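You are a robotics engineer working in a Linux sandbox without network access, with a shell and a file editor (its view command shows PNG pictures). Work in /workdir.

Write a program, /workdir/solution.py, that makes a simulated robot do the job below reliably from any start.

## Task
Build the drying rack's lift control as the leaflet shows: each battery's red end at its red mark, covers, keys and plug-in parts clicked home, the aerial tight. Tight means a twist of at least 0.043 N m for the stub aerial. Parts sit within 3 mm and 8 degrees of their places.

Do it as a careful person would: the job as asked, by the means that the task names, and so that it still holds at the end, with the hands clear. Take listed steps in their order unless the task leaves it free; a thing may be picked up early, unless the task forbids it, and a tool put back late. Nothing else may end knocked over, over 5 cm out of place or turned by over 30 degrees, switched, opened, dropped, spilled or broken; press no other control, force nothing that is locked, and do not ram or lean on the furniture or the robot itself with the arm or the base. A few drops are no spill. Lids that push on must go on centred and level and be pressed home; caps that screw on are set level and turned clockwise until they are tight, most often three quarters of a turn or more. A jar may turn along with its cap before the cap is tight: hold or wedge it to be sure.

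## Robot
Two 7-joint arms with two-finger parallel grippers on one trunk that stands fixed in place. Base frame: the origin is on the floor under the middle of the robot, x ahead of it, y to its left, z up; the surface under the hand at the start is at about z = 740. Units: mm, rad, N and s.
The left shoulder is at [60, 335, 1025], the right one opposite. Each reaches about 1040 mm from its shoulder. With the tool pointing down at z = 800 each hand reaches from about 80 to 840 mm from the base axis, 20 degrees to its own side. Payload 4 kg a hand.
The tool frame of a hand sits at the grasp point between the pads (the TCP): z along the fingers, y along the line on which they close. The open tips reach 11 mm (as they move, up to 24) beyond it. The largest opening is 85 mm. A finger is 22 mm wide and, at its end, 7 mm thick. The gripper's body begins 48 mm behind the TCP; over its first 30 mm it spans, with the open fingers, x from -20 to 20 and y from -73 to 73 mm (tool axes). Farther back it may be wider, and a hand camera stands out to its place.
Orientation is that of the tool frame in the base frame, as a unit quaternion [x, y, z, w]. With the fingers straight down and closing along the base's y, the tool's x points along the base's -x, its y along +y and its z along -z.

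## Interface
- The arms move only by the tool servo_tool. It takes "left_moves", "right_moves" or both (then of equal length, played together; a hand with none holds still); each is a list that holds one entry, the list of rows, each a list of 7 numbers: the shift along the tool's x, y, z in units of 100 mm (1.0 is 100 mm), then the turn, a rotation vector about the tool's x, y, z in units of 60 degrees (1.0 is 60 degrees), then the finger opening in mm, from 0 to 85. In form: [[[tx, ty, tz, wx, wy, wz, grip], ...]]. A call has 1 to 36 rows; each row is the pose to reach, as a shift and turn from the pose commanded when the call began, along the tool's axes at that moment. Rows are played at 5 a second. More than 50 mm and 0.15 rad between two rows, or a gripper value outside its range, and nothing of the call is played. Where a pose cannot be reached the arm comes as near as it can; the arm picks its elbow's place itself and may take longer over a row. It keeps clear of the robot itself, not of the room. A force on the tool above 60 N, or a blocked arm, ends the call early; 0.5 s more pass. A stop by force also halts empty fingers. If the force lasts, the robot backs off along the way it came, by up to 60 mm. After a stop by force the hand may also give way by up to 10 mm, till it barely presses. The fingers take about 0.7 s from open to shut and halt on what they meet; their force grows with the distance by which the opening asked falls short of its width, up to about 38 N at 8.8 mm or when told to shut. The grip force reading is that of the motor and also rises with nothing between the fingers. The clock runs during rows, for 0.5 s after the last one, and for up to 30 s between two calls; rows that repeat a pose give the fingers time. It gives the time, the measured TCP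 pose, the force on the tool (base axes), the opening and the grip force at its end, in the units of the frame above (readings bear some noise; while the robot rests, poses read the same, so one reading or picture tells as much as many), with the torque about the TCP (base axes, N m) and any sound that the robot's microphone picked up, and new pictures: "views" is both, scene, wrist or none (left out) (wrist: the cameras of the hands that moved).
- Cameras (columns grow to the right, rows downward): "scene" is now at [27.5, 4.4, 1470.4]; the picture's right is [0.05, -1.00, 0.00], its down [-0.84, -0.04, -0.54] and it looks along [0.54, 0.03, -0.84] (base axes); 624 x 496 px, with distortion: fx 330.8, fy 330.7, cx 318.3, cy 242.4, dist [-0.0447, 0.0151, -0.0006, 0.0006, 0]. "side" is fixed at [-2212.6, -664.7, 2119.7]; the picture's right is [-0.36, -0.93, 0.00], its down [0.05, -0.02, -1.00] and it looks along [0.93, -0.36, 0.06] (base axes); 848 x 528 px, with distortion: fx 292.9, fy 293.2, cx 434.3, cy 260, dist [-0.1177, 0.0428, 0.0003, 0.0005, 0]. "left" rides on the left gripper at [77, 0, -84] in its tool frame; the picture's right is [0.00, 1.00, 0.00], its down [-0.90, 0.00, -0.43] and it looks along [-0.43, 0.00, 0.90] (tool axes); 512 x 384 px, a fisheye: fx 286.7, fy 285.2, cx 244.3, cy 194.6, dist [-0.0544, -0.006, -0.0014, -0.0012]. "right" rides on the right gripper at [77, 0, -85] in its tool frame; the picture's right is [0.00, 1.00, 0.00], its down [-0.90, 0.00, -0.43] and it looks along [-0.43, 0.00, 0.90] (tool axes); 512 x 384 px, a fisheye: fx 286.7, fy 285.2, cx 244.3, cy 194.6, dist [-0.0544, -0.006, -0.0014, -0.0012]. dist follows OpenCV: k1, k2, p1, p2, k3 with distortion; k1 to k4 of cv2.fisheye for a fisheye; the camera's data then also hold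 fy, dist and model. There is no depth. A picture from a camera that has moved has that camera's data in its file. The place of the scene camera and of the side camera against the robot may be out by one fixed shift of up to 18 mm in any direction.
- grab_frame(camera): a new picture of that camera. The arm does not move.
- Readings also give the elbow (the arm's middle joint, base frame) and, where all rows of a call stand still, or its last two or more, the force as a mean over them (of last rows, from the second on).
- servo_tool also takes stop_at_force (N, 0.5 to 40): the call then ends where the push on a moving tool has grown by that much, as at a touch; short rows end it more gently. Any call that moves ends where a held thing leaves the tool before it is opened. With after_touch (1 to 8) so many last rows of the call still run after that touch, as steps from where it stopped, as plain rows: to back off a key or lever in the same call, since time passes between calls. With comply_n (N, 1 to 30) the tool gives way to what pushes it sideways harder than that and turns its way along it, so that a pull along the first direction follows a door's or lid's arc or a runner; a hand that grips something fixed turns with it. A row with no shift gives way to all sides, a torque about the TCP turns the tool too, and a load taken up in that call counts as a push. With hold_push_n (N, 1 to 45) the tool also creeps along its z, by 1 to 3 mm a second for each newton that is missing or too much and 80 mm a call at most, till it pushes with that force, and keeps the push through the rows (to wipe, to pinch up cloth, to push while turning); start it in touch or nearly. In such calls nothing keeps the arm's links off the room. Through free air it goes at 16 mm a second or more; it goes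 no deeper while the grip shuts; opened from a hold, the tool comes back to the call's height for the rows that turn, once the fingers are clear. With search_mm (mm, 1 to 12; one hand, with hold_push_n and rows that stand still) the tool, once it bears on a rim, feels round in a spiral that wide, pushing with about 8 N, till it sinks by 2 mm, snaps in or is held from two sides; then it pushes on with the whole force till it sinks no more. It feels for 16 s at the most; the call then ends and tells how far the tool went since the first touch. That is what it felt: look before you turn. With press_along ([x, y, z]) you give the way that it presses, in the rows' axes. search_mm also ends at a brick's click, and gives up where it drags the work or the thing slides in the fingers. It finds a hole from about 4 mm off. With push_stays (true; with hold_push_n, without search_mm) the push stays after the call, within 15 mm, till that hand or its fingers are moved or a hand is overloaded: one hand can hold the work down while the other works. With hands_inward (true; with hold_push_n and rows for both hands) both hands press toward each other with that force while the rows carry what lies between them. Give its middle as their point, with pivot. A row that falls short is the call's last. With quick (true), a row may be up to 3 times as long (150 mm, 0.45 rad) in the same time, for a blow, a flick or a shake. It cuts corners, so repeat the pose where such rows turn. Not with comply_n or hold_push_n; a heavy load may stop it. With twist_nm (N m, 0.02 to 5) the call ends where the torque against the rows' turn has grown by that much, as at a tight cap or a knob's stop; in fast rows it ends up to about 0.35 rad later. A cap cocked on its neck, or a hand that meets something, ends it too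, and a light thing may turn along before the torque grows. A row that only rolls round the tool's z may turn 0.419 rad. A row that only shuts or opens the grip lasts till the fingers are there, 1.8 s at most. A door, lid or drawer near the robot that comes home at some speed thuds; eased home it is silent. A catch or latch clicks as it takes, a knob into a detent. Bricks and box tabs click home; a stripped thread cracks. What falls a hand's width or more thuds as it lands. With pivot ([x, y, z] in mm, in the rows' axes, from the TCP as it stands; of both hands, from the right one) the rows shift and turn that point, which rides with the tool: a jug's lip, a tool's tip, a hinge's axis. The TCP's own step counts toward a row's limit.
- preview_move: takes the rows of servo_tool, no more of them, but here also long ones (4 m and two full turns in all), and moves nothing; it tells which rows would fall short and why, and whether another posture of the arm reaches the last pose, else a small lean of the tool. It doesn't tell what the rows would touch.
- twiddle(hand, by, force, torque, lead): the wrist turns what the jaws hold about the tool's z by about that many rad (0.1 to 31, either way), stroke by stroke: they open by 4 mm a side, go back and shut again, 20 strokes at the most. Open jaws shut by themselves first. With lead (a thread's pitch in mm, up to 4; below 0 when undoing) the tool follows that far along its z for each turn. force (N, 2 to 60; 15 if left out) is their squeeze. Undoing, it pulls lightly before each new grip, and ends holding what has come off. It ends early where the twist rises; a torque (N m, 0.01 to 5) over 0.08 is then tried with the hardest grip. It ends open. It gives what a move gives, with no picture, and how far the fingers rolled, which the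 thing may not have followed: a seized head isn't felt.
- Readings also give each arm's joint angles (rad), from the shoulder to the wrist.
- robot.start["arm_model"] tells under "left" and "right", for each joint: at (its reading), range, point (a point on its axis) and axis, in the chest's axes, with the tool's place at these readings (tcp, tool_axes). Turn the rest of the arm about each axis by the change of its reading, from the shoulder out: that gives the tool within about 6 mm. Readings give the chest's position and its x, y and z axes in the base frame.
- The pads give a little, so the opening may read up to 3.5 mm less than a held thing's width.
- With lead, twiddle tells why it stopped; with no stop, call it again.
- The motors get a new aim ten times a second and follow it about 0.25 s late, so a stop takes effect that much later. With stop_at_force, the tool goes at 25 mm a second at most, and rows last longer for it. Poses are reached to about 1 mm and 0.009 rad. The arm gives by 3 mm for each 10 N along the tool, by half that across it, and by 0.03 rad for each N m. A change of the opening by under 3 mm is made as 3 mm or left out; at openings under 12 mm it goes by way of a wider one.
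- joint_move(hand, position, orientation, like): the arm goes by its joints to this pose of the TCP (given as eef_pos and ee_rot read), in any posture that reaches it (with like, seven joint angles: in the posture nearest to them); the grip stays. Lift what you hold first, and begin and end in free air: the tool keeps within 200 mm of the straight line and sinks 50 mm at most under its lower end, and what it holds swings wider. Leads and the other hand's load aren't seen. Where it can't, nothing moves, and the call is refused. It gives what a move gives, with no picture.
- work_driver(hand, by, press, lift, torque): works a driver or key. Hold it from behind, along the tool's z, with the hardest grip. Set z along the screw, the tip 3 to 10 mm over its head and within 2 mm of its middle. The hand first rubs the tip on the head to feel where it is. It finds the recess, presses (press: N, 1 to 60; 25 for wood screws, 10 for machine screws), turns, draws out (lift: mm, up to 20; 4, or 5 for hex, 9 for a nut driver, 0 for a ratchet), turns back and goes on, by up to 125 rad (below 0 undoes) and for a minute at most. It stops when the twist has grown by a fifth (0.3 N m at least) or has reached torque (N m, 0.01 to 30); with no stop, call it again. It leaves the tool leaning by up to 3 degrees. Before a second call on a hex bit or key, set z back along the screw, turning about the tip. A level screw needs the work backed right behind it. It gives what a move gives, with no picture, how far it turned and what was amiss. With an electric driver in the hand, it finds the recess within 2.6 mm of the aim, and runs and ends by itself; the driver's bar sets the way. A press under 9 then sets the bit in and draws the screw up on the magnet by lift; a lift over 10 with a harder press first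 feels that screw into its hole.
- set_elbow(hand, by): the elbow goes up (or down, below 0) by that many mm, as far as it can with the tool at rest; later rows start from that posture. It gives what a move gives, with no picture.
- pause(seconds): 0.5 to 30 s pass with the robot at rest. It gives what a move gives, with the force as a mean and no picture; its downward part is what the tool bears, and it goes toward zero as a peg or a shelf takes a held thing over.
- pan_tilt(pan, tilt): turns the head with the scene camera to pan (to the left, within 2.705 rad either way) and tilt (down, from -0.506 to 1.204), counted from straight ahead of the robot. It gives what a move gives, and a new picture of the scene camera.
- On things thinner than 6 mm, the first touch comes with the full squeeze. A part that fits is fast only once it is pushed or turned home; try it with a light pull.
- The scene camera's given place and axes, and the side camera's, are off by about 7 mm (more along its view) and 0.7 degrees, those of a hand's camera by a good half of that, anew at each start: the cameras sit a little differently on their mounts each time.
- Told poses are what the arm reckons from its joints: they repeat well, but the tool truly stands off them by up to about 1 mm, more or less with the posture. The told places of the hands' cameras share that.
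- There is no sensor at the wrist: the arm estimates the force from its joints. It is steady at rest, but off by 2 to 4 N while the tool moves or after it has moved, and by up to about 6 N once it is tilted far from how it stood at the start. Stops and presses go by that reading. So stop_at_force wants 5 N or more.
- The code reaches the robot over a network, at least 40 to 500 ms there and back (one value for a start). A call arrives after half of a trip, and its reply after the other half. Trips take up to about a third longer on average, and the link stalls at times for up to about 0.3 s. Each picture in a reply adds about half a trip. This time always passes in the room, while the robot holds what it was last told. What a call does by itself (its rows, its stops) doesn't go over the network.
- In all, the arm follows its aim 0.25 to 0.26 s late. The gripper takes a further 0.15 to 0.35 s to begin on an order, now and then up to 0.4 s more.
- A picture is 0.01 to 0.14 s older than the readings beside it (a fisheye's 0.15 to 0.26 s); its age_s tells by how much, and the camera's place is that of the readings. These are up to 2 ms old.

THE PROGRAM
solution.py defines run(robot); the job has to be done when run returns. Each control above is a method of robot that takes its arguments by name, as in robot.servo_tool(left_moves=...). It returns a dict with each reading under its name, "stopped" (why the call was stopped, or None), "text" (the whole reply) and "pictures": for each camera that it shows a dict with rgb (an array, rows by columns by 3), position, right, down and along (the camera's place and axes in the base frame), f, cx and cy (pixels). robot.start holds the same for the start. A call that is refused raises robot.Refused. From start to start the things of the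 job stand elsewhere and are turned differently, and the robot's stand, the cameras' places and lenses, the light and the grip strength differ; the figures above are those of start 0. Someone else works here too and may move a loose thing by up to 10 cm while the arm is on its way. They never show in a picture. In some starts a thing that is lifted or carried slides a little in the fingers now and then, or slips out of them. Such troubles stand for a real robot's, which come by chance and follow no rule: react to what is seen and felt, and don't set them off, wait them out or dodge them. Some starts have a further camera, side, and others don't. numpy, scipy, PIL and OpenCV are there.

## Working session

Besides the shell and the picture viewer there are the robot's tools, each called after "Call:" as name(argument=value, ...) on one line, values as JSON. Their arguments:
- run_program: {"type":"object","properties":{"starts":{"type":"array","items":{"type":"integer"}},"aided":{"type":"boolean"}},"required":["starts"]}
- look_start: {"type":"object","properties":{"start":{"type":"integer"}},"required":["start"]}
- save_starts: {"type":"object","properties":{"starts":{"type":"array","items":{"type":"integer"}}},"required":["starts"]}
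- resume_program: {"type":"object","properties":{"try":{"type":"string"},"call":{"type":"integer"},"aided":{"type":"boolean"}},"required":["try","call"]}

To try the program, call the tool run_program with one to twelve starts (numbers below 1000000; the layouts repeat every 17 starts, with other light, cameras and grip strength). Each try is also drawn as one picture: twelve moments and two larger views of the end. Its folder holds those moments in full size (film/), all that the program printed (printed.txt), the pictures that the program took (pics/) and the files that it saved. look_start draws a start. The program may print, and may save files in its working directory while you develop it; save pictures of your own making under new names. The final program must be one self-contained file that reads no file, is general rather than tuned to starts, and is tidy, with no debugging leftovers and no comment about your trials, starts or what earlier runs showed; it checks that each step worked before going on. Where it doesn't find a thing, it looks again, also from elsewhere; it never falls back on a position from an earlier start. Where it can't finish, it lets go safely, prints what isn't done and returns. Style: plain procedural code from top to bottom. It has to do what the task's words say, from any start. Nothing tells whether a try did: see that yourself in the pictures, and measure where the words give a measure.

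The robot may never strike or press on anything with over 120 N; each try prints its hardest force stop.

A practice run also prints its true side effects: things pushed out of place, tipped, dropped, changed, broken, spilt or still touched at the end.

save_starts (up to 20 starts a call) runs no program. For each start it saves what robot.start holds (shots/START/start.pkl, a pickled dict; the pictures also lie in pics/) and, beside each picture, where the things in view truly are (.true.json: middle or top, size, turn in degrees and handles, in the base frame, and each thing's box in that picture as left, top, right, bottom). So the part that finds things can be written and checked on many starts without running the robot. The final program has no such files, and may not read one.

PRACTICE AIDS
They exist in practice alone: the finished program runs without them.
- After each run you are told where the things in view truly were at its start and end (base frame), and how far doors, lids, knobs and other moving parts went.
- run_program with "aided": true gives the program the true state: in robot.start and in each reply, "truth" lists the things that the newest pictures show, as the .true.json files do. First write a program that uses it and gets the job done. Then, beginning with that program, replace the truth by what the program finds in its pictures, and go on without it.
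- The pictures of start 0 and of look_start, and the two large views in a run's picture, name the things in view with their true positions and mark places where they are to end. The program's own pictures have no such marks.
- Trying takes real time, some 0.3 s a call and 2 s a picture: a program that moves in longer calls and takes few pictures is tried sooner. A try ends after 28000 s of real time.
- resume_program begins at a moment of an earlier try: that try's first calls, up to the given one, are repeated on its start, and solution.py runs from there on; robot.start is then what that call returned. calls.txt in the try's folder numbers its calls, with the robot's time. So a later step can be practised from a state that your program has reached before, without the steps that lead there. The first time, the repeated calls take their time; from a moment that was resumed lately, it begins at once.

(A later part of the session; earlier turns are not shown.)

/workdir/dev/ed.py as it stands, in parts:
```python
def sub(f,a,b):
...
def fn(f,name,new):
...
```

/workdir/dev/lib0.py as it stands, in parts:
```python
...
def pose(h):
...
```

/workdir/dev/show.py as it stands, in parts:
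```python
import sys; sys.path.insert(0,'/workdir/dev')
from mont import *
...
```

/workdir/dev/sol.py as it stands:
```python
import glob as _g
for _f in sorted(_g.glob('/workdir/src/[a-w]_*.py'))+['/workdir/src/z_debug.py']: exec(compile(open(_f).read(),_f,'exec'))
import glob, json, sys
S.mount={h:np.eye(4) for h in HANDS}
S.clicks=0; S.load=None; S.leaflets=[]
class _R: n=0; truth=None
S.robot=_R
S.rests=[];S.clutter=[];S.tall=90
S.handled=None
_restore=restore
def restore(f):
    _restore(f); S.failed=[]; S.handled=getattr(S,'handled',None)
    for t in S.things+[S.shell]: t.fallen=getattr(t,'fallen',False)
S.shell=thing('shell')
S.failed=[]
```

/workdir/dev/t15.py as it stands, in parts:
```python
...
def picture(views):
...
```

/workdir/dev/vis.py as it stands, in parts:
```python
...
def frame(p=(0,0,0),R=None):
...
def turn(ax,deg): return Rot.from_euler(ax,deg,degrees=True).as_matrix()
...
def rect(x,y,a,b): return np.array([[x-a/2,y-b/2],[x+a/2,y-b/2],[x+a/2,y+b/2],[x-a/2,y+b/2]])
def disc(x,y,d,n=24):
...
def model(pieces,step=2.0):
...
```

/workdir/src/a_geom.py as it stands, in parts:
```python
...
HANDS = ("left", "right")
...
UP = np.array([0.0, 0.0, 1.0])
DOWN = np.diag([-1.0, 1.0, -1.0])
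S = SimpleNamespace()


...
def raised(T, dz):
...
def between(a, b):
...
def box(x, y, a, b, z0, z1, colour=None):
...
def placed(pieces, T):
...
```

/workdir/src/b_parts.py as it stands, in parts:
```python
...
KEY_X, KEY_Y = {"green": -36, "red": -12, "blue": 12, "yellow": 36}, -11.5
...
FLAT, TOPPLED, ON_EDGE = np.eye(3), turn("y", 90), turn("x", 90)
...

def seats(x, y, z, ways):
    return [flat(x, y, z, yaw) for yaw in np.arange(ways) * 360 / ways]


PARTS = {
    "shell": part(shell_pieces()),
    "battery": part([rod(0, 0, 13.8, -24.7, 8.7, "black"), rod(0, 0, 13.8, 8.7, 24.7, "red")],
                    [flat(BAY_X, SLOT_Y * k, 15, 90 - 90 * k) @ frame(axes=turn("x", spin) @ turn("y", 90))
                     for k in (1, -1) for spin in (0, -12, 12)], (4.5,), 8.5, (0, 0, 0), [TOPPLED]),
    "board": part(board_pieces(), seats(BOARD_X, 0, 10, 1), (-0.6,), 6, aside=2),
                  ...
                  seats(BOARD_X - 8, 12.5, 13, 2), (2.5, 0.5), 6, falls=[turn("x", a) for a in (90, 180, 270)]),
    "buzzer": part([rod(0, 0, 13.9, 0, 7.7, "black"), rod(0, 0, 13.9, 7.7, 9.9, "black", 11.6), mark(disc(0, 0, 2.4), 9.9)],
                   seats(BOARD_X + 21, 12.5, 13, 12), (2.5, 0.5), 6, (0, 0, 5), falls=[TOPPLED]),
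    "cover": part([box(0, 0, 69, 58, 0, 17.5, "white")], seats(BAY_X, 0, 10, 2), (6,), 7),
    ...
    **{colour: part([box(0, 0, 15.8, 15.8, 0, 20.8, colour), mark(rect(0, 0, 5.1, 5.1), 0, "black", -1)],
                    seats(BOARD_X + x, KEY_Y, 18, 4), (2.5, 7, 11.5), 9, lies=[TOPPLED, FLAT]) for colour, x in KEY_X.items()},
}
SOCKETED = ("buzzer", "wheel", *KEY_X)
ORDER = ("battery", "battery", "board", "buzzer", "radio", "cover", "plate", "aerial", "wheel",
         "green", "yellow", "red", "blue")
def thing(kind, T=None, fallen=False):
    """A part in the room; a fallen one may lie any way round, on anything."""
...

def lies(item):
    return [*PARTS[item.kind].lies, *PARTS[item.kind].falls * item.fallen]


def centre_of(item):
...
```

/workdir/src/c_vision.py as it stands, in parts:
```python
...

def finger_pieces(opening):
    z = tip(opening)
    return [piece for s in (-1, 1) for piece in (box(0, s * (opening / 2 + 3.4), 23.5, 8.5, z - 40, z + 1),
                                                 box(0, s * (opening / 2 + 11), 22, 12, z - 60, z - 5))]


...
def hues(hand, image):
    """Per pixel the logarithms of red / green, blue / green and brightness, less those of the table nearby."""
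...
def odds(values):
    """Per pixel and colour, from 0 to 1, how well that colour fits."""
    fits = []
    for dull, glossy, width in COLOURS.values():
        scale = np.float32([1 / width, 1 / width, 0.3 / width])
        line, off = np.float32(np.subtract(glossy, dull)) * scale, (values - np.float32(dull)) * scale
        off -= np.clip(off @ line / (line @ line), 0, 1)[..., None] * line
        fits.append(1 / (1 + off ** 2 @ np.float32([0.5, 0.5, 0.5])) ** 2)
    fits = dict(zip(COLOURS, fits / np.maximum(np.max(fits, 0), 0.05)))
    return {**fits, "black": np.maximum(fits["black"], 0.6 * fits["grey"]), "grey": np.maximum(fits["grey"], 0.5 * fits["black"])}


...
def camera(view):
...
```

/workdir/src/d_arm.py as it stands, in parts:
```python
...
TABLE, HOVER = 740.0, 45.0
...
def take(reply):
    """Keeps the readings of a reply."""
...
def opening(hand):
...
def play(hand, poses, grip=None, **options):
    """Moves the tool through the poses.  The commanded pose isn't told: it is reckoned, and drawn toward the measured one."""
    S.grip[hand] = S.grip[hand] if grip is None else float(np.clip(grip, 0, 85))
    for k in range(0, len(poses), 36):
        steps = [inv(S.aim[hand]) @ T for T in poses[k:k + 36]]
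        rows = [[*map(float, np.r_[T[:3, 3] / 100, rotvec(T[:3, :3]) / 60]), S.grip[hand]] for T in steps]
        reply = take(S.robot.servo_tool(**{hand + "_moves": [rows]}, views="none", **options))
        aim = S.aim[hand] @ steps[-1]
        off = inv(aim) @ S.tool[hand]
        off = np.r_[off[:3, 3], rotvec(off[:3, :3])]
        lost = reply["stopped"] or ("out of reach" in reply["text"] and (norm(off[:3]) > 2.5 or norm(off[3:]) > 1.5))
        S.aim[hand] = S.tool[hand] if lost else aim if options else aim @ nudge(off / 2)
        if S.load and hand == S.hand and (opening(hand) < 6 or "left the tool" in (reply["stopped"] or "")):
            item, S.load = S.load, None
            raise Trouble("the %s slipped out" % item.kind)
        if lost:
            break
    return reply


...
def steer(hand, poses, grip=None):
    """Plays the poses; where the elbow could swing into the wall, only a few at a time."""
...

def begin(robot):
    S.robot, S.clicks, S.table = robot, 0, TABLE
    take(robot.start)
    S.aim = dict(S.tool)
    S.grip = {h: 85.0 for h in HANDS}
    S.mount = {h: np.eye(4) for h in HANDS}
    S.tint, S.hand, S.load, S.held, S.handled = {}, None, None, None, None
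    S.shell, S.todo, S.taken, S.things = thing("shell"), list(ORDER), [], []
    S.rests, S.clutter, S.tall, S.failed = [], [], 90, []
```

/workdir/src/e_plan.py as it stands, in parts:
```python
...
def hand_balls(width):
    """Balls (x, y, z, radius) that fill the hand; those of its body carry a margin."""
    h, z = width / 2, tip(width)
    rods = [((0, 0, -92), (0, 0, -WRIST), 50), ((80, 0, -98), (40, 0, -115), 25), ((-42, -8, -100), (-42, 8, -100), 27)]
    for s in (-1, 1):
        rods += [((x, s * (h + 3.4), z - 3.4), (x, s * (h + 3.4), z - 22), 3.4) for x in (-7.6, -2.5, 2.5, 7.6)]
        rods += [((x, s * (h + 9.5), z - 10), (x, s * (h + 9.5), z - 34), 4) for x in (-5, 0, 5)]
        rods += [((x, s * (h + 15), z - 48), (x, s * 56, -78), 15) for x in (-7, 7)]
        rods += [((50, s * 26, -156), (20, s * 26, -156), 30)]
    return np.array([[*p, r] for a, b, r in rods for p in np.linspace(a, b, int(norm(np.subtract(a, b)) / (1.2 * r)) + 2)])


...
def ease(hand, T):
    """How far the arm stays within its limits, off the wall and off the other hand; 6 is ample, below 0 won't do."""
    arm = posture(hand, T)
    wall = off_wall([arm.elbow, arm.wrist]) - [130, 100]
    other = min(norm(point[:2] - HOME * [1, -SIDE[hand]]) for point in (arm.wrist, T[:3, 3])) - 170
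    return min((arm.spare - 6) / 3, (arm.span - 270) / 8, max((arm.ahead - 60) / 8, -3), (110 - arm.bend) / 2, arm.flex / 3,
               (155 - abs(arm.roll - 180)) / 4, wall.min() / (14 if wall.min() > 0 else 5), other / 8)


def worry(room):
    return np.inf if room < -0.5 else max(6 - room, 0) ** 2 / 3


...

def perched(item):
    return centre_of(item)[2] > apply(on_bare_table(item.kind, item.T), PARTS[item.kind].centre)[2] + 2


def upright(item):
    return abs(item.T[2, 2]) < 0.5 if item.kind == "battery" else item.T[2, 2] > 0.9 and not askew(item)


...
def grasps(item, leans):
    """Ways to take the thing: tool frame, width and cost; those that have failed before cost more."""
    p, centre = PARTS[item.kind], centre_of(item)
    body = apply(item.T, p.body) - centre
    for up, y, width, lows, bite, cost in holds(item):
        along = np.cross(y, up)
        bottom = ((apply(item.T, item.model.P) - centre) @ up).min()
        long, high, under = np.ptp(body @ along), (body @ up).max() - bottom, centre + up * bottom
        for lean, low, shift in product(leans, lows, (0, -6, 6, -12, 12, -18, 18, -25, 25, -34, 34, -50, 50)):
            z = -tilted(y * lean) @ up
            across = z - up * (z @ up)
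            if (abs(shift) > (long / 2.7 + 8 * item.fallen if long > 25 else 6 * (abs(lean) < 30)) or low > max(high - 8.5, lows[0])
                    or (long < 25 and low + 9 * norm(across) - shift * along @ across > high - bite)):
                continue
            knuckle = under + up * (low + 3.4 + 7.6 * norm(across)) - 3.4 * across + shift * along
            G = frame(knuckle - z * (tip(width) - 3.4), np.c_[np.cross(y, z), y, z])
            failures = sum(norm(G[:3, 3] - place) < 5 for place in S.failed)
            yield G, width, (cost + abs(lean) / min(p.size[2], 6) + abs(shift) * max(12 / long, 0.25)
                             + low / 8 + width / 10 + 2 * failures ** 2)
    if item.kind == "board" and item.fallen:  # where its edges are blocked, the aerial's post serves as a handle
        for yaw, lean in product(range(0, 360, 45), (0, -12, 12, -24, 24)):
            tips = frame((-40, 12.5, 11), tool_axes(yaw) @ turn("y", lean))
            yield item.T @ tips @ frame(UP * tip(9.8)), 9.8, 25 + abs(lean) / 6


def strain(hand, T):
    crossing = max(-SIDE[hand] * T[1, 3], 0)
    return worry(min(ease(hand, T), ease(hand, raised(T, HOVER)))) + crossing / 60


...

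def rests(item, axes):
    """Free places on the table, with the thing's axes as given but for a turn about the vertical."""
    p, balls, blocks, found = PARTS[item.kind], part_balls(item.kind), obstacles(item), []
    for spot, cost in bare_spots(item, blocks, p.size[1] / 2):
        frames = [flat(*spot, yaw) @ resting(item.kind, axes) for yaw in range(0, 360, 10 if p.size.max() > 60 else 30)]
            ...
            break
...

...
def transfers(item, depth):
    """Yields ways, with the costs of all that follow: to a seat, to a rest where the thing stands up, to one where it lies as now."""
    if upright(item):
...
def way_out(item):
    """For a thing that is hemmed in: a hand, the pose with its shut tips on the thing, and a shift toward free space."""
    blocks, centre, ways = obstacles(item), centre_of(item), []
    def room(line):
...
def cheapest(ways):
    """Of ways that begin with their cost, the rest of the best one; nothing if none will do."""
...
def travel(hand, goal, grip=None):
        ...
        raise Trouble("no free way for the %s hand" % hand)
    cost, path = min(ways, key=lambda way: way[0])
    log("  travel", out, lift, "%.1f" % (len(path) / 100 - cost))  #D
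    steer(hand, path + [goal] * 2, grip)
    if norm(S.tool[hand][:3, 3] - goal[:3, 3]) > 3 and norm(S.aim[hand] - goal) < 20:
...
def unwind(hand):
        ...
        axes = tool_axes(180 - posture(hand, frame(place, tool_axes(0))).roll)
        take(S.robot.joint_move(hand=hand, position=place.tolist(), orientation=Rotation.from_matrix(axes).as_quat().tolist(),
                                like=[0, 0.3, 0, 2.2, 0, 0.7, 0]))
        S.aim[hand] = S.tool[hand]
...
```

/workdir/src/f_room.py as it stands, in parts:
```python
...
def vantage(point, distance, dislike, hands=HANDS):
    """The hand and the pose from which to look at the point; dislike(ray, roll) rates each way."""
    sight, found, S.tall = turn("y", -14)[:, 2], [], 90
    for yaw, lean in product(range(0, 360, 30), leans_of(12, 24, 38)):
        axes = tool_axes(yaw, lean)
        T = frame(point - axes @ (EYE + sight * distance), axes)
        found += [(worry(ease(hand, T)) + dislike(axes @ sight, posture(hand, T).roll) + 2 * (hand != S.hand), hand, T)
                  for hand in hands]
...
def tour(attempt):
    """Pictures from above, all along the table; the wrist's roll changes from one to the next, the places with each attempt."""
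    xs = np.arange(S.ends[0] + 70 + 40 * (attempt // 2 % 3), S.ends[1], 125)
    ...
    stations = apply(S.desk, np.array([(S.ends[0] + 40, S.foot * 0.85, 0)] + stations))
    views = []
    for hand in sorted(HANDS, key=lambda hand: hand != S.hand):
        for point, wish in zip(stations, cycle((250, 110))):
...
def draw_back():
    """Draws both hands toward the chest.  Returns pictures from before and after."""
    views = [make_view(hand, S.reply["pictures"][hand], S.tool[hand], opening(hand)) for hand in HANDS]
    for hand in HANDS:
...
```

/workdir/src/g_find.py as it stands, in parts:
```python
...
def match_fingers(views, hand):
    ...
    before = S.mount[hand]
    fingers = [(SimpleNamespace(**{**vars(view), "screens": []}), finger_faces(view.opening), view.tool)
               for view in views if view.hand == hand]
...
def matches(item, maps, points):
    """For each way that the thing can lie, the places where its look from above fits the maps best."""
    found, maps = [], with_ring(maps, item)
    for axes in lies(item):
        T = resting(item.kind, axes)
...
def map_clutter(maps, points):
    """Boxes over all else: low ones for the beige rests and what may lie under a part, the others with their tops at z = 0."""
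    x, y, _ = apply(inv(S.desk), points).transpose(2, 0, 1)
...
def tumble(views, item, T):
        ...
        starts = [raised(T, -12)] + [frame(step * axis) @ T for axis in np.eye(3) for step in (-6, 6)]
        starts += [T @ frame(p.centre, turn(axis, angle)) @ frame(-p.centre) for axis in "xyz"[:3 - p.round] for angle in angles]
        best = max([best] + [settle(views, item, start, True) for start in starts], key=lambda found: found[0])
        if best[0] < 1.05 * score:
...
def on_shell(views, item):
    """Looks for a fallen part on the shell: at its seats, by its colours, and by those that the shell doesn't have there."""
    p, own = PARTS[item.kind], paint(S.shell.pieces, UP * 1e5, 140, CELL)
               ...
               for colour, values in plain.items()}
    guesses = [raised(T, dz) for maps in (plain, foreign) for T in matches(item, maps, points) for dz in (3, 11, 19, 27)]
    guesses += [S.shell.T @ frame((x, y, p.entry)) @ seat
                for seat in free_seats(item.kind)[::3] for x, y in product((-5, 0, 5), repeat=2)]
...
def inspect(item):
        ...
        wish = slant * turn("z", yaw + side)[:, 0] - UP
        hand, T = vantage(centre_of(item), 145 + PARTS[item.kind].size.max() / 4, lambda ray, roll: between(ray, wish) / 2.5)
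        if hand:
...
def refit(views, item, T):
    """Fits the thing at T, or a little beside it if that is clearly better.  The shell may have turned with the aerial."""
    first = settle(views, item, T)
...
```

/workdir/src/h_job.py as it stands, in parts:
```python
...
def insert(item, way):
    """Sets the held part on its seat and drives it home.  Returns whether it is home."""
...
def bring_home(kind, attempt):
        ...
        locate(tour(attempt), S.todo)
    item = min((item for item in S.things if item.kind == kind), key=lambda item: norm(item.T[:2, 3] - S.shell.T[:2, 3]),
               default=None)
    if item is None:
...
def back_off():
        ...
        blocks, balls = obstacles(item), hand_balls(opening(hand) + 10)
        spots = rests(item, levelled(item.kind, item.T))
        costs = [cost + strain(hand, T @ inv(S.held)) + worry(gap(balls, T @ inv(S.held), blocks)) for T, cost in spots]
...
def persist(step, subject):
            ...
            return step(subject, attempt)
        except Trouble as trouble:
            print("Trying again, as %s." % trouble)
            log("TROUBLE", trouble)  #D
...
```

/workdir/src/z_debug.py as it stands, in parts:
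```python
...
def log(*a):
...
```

```bash
cd /workdir; cp -r src dev/src_048; cat > /tmp/e1.py <<'EOF'
import sys; sys.path.insert(0,'/workdir/dev')
from ed import *
sub('a_geom','''S = SimpleNamespace()
''','''S = SimpleNamespace()  # what is known about the robot and the room, see begin()
''')
fn('a_geom','mark','''
def mark(corners, z, colour=None, facing=1):
    """A flat patch on a surface."""
    n = len(corners)
    return SimpleNamespace(V=np.c_[corners, np.full(n, z)], N=facing * UP[None], colour=colour, solid=False,
                           middle=np.eye(4), lines=[(a, (a + 1) % n, 0, 0, False) for a in range(n)])
''')
sub('b_parts','def seats(x, y, z, ways):\n','def seats_at(x, y, z, ways):\n')
s=open('/workdir/src/b_parts.py').read()
s=s.replace('seats(B','seats_at(B')
open('/workdir/src/b_parts.py','w').write(s)
sub('b_parts','''"black", 11.6), mark(disc(0, 0, 2.4), 9.9)],''','''"black", 11.6),
                    mark(disc(0, 0, 2.4), 9.9)],''')
sub('b_parts','''lies=[TOPPLED, FLAT]) for colour, x in KEY_X.items()},''','''lies=[TOPPLED, FLAT])
       for colour, x in KEY_X.items()},''')
sub('b_parts','def lies(item):','def ways_to_lie(item):')
s=open('/workdir/src/g_find.py').read()
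s=s.replace('in lies(item)','in ways_to_lie(item)')
open('/workdir/src/g_find.py','w').write(s)
sub('c_vision','''    return {**fits, "black": np.maximum(fits["black"], 0.6 * fits["grey"]), "grey": np.maximum(fits["grey"], 0.5 * fits["black"])}''',
'''    return {**fits, "black": np.maximum(fits["black"], 0.6 * fits["grey"]),
            "grey": np.maximum(fits["grey"], 0.5 * fits["black"])}''')
fn('c_vision','tip','''
def tip(width):
    """How far the finger tips reach beyond the grasp point at this opening."""
    return np.sqrt(57.15 ** 2 - (width / 2 - 5) ** 2) - 32.7
''')
fn('c_vision','finger_pieces','''
def finger_pieces(width):
    z = tip(width)
    return [piece for s in (-1, 1) for piece in (box(0, s * (width / 2 + 3.4), 23.5, 8.5, z - 40, z + 1),
                                                 box(0, s * (width / 2 + 11), 22, 12, z - 60, z - 5))]
''')
fn('c_vision','finger_faces','''
def finger_faces(width):
    """The light sides of the two finger tips, which face the camera."""
    faces = [mark(rect(19.8 - tip(width), s * (width / 2 + 4.5), 34.5, 5.2), 10.5) for s in (-1, 1)]
    return model(placed(faces, frame(axes=turn("y", 90))), 1.0)
''')
fn('c_vision','make_view','''
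def make_view(hand, picture, tool, width):
    """A picture with its camera, the colours' odds, and the screens that hide what lies behind them."""
    axes = Rotation.from_matrix(np.array([picture[k] for k in ("right", "down", "along")]).T).as_matrix()
    image = cv2.GaussianBlur(picture["rgb"].astype(np.float32), (0, 0), 0.6)
    return SimpleNamespace(hand=hand, picture=picture, told=frame(picture["position"], axes), tool=tool, opening=width,
                           image=image, odds=odds(hues(hand, image)), screens=placed(finger_pieces(width), tool))
''')
sub('d_arm','''    """Moves the tool through the poses.  The commanded pose isn't told: it is reckoned, and drawn toward the measured one."""''',
'''    """Moves the tool through the poses.

    The commanded pose isn't told: it is reckoned, and drawn toward the measured one.
    """''')
fn('d_arm','begin','''
def begin(robot):
    S.robot, S.clicks, S.table = robot, 0, TABLE
    take(robot.start)
    S.aim, S.grip = dict(S.tool), {h: 85.0 for h in HANDS}  # what each hand was last told
    S.mount, S.tint = {h: np.eye(4) for h in HANDS}, {}  # each camera's error of place, and its colour cast
    S.hand, S.load, S.held = None, None, None  # the working hand, its load, and the load's frame in the tool
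    S.handled, S.failed = None, []  # the kind of part last lifted, and the grasp points tried since
    S.shell, S.things = thing("shell"), []
    S.todo, S.taken = list(ORDER), []  # the parts still to go in, and the seats that are filled
    S.rests, S.clutter, S.tall = [], [], 90  # low obstacles, other ones, and how tall those are taken to be
''')
sub('e_plan','''    return np.array([[*p, r] for a, b, r in rods for p in np.linspace(a, b, int(norm(np.subtract(a, b)) / (1.2 * r)) + 2)])''',
'''    return np.array([[*p, r] for a, b, r in rods
                     for p in np.linspace(a, b, int(norm(np.subtract(a, b)) / (1.2 * r)) + 2)])''')
sub('e_plan','''    return min((arm.spare - 6) / 3, (arm.span - 270) / 8, max((arm.ahead - 60) / 8, -3), (110 - arm.bend) / 2, arm.flex / 3,
               (155 - abs(arm.roll - 180)) / 4, wall.min() / (14 if wall.min() > 0 else 5), other / 8)''',
'''    return min((arm.spare - 6) / 3, (arm.span - 270) / 8, max((arm.ahead - 60) / 8, -3), (110 - arm.bend) / 2,
               arm.flex / 3, (155 - abs(arm.roll - 180)) / 4, wall.min() / (14 if wall.min() > 0 else 5), other / 8)''')
sub('e_plan','''def worry(room):
''','''def worry(room):
    """The cost of having only so much room."""
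''')
sub('e_plan','''def perched(item):
''','''def perched(item):
    """Whether the thing lies on something other than the table."""
''')
sub('e_plan','''def upright(item):
''','''def upright(item):
    """Whether the thing has that side up which is up in its seat."""
''')
sub('e_plan','''def strain(hand, T):
''','''def strain(hand, T):
    """The cost for the arm of working at this pose."""
''')
sub('e_plan','''            if (abs(shift) > (long / 2.7 + 8 * item.fallen if long > 25 else 6 * (abs(lean) < 30)) or low > max(high - 8.5, lows[0])
''','''            farthest = long / 2.7 + 8 * item.fallen if long > 25 else 6 * (abs(lean) < 30)
            if (abs(shift) > farthest or low > max(high - 8.5, lows[0])
''')
sub('e_plan','''    """Yields ways, with the costs of all that follow: to a seat, to a rest where the thing stands up, to one where it lies as now."""''',
'''    """Yields ways to a seat, to a rest where the thing stands up, and to one where it lies as now.

    Each comes with its own cost and those of the transfers that follow it.
    """''')
sub('e_plan','''    """For a thing that is hemmed in: a hand, the pose with its shut tips on the thing, and a shift toward free space."""''',
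'''    """For a thing that is hemmed in: a hand, the pose with its shut tips on top, and a shift toward free space."""''')
sub('e_plan','''    cost, path = min(ways, key=lambda way: way[0])
    log("  travel", out, lift, "%.1f" % (len(path) / 100 - cost))  #D
    steer(hand, path + [goal] * 2, grip)''','''    log("  travel", out, lift, "%.1f" % (len(cheapest(ways)[0]) / 100 - min(w[0] for w in ways)))  #D
    steer(hand, cheapest(ways)[0] + [goal] * 2, grip)''')
sub('e_plan','''        take(S.robot.joint_move(hand=hand, position=place.tolist(), orientation=Rotation.from_matrix(axes).as_quat().tolist(),
                                like=[0, 0.3, 0, 2.2, 0, 0.7, 0]))''',
'''        take(S.robot.joint_move(hand=hand, position=place.tolist(), like=[0, 0.3, 0, 2.2, 0, 0.7, 0],
                                orientation=Rotation.from_matrix(axes).as_quat().tolist()))''')
s=open('/workdir/src/e_plan.py').read()
s=s.replace('def rests(item','def rests_for(item').replace('rests(item, axes)','rests_for(item, axes)')
open('/workdir/src/e_plan.py','w').write(s)
sub('h_job','spots = rests(item,','spots = rests_for(item,')
sub('f_room','''    """Pictures from above, all along the table; the wrist's roll changes from one to the next, the places with each attempt."""''',
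'''    """Pictures from above, all along the table.

    The wrist's roll changes from one picture to the next, and the places change with each attempt.
    """''')
s=open('/workdir/src/f_room.py').read()
s=s.replace('sight, found, S.tall','gaze, found, S.tall').replace('EYE + sight * distance','EYE + gaze * distance').replace('axes @ sight','axes @ gaze')
open('/workdir/src/f_room.py','w').write(s)
sub('g_find','''    """Boxes over all else: low ones for the beige rests and what may lie under a part, the others with their tops at z = 0."""''',
'''    """Puts boxes over all else on the table.

    The beige rests and what may lie under a part get low ones; the others have their tops at z = 0, to be raised.
    """''')
sub('g_find','''        starts += [T @ frame(p.centre, turn(axis, angle)) @ frame(-p.centre) for axis in "xyz"[:3 - p.round] for angle in angles]''',
'''        starts += [T @ frame(p.centre, turn(axis, angle)) @ frame(-p.centre)
                   for axis in "xyz"[:3 - p.round] for angle in angles]''')
sub('g_find','''    """Looks for a fallen part on the shell: at its seats, by its colours, and by those that the shell doesn't have there."""''',
'''    """Looks for a fallen part on the shell: at its seats, by its colours, and by those that the shell lacks there."""''')
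sub('g_find','''    guesses = [raised(T, dz) for maps in (plain, foreign) for T in matches(item, maps, points) for dz in (3, 11, 19, 27)]''',
'''    guesses = [raised(T, dz) for maps in (plain, foreign) for T in matches(item, maps, points)
               for dz in (3, 11, 19, 27)]''')
sub('g_find','''        hand, T = vantage(centre_of(item), 145 + PARTS[item.kind].size.max() / 4, lambda ray, roll: between(ray, wish) / 2.5)''',
'''        hand, T = vantage(centre_of(item), distance, lambda ray, _: between(ray, wish) / 2.5)''')
sub('g_find','''    views = []
    for side in range(0, 360, 90 if item.fallen''','''    distance, views = 145 + PARTS[item.kind].size.max() / 4, []
    for side in range(0, 360, 90 if item.fallen''')
sub('g_find','''    """Fits the thing at T, or a little beside it if that is clearly better.  The shell may have turned with the aerial."""''',
'''    """Fits the thing at T, or beside it if that is clearly better.  The shell may have turned with the aerial."""''')
sub('h_job','''    item = min((item for item in S.things if item.kind == kind), key=lambda item: norm(item.T[:2, 3] - S.shell.T[:2, 3]),
               default=None)''','''    item = min((item for item in S.things if item.kind == kind),
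               key=lambda item: norm(item.T[:2, 3] - S.shell.T[:2, 3]), default=None)''')
sub('h_job','''        except Trouble as trouble:
            print("Trying''','''        except (Trouble, S.robot.Refused) as trouble:
            print("Trying''')
EOF
python3 /tmp/e1.py; grep -n "class Spy" -A22 src/z_debug.py | cut -c1-200; python3 dev/final.py; grep -n "rests(\|lies(\|[^_]seats(" dev/*.py | grep -v solution_ | cut -c1-120 | head
```

```text
39:class Spy:
40-    def __init__(self, robot): self.robot = robot; self.start = robot.start; self.Refused = robot.Refused; self.n = 0; self.truths = []; self.truth = None
41-    def __getattr__(self, name):
42-        def call(**k):
43-            r = getattr(self.robot, name)(**k); self.n += 1
44-            if r.get("truth"): self.truth = r["truth"]; self.truths.append(r["truth"])
45-            h = "left" if "left_moves" in k else "right" if "right_moves" in k else k.get("hand")
46-            brief = {a: b for a, b in k.items() if not a.endswith("_moves") and a != "views"}
47-            if h and h + "_eef_pos" in r:
48-                log("  #%d" % self.n, name[:5], h[0], len(k[h + "_moves"][0]) if name == "servo_tool" else "", brief or "", r[h + "_eef_pos"], "F", r[h + "_contact_force"], "g", r[h + "_grip_width"
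49-            else: log("  #%d" % self.n, name, brief)
50-            return r
51-        return call
52-TRUE_KIND = {"control back shell": "shell", "battery": "battery", "circuit board": "board", "radio module": "radio", "buzzer": "buzzer", "control face plate": "plate",
53-             "battery cover": "cover", "dimmer wheel": "wheel", "stub aerial": "aerial", **{c + " key cap": c for c in KEY_X}}
54-def true_frame(t):
55-    kind = TRUE_KIND[t["name"]]; c = np.array(t["centre"], float)
56-    if kind == "battery": return frame(c, turn("z", t["yaw"]) @ turn("y", 90))
57-    R = turn("z", t["yaw"]) @ turn("y", t["tilt"] if t["tilt"] > 45 else 0)
58-    h = PARTS[kind].high[2]
59-    return frame(c - R[:, 2] * h / 2, R)
60-
61-def from_truth(truth):
1692 lines 78972 chars
unused top: ['run']
S: {}
['aim', 'clicks', 'clutter', 'desk', 'ends', 'failed', 'foot', 'grip', 'hand', 'handled', 'held', 'leaflets', 'load', 'mount', 'reply', 'rests', 'robot', 'shell', 'table', 'taken', 'tall', 'things', 'tint', 'todo', 'tool', 'wall']
dev/t49.py:13:for T,c in rests(b,b.T[:3,:3])[:12]: print(d6(T)[:2],'%.0f'%heading(T[:,0]),'%.1f'%c)
```

```bash
cd /workdir/dev; export OMP_NUM_THREADS=1 OPENBLAS_NUM_THREADS=1; (timeout 400 python3 t18.py 0 2>&1 | tail -18 | cut -c1-150) & (timeout 400 python3 t32.py 26 2>&1 | tail -6 | cut -c1-150); wait; cd ..; python3 dev/final.py; cp solution.py dev/final_048.py
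```

```text
0 0 bat l3/0 | bat l15/10 | boa l12/0 | buz l3/0 | rad r9/10 | cov r11/10 | pla r7/0 | aer r3/9,r11/44,l4/0,sw140 | whe r3/0 | gre l4/0,r12/35,l5/0 | 
9 111 rows 25 21s [(-7.5, 'tour')]
1692 lines 78972 chars
unused top: ['run']
S: {}
['aim', 'clicks', 'clutter', 'desk', 'ends', 'failed', 'foot', 'grip', 'hand', 'handled', 'held', 'leaflets', 'load', 'mount', 'reply', 'rests', 'robot', 'shell', 'table', 'taken', 'tall', 'things', 'tint', 'todo', 'tool', 'wall']
```

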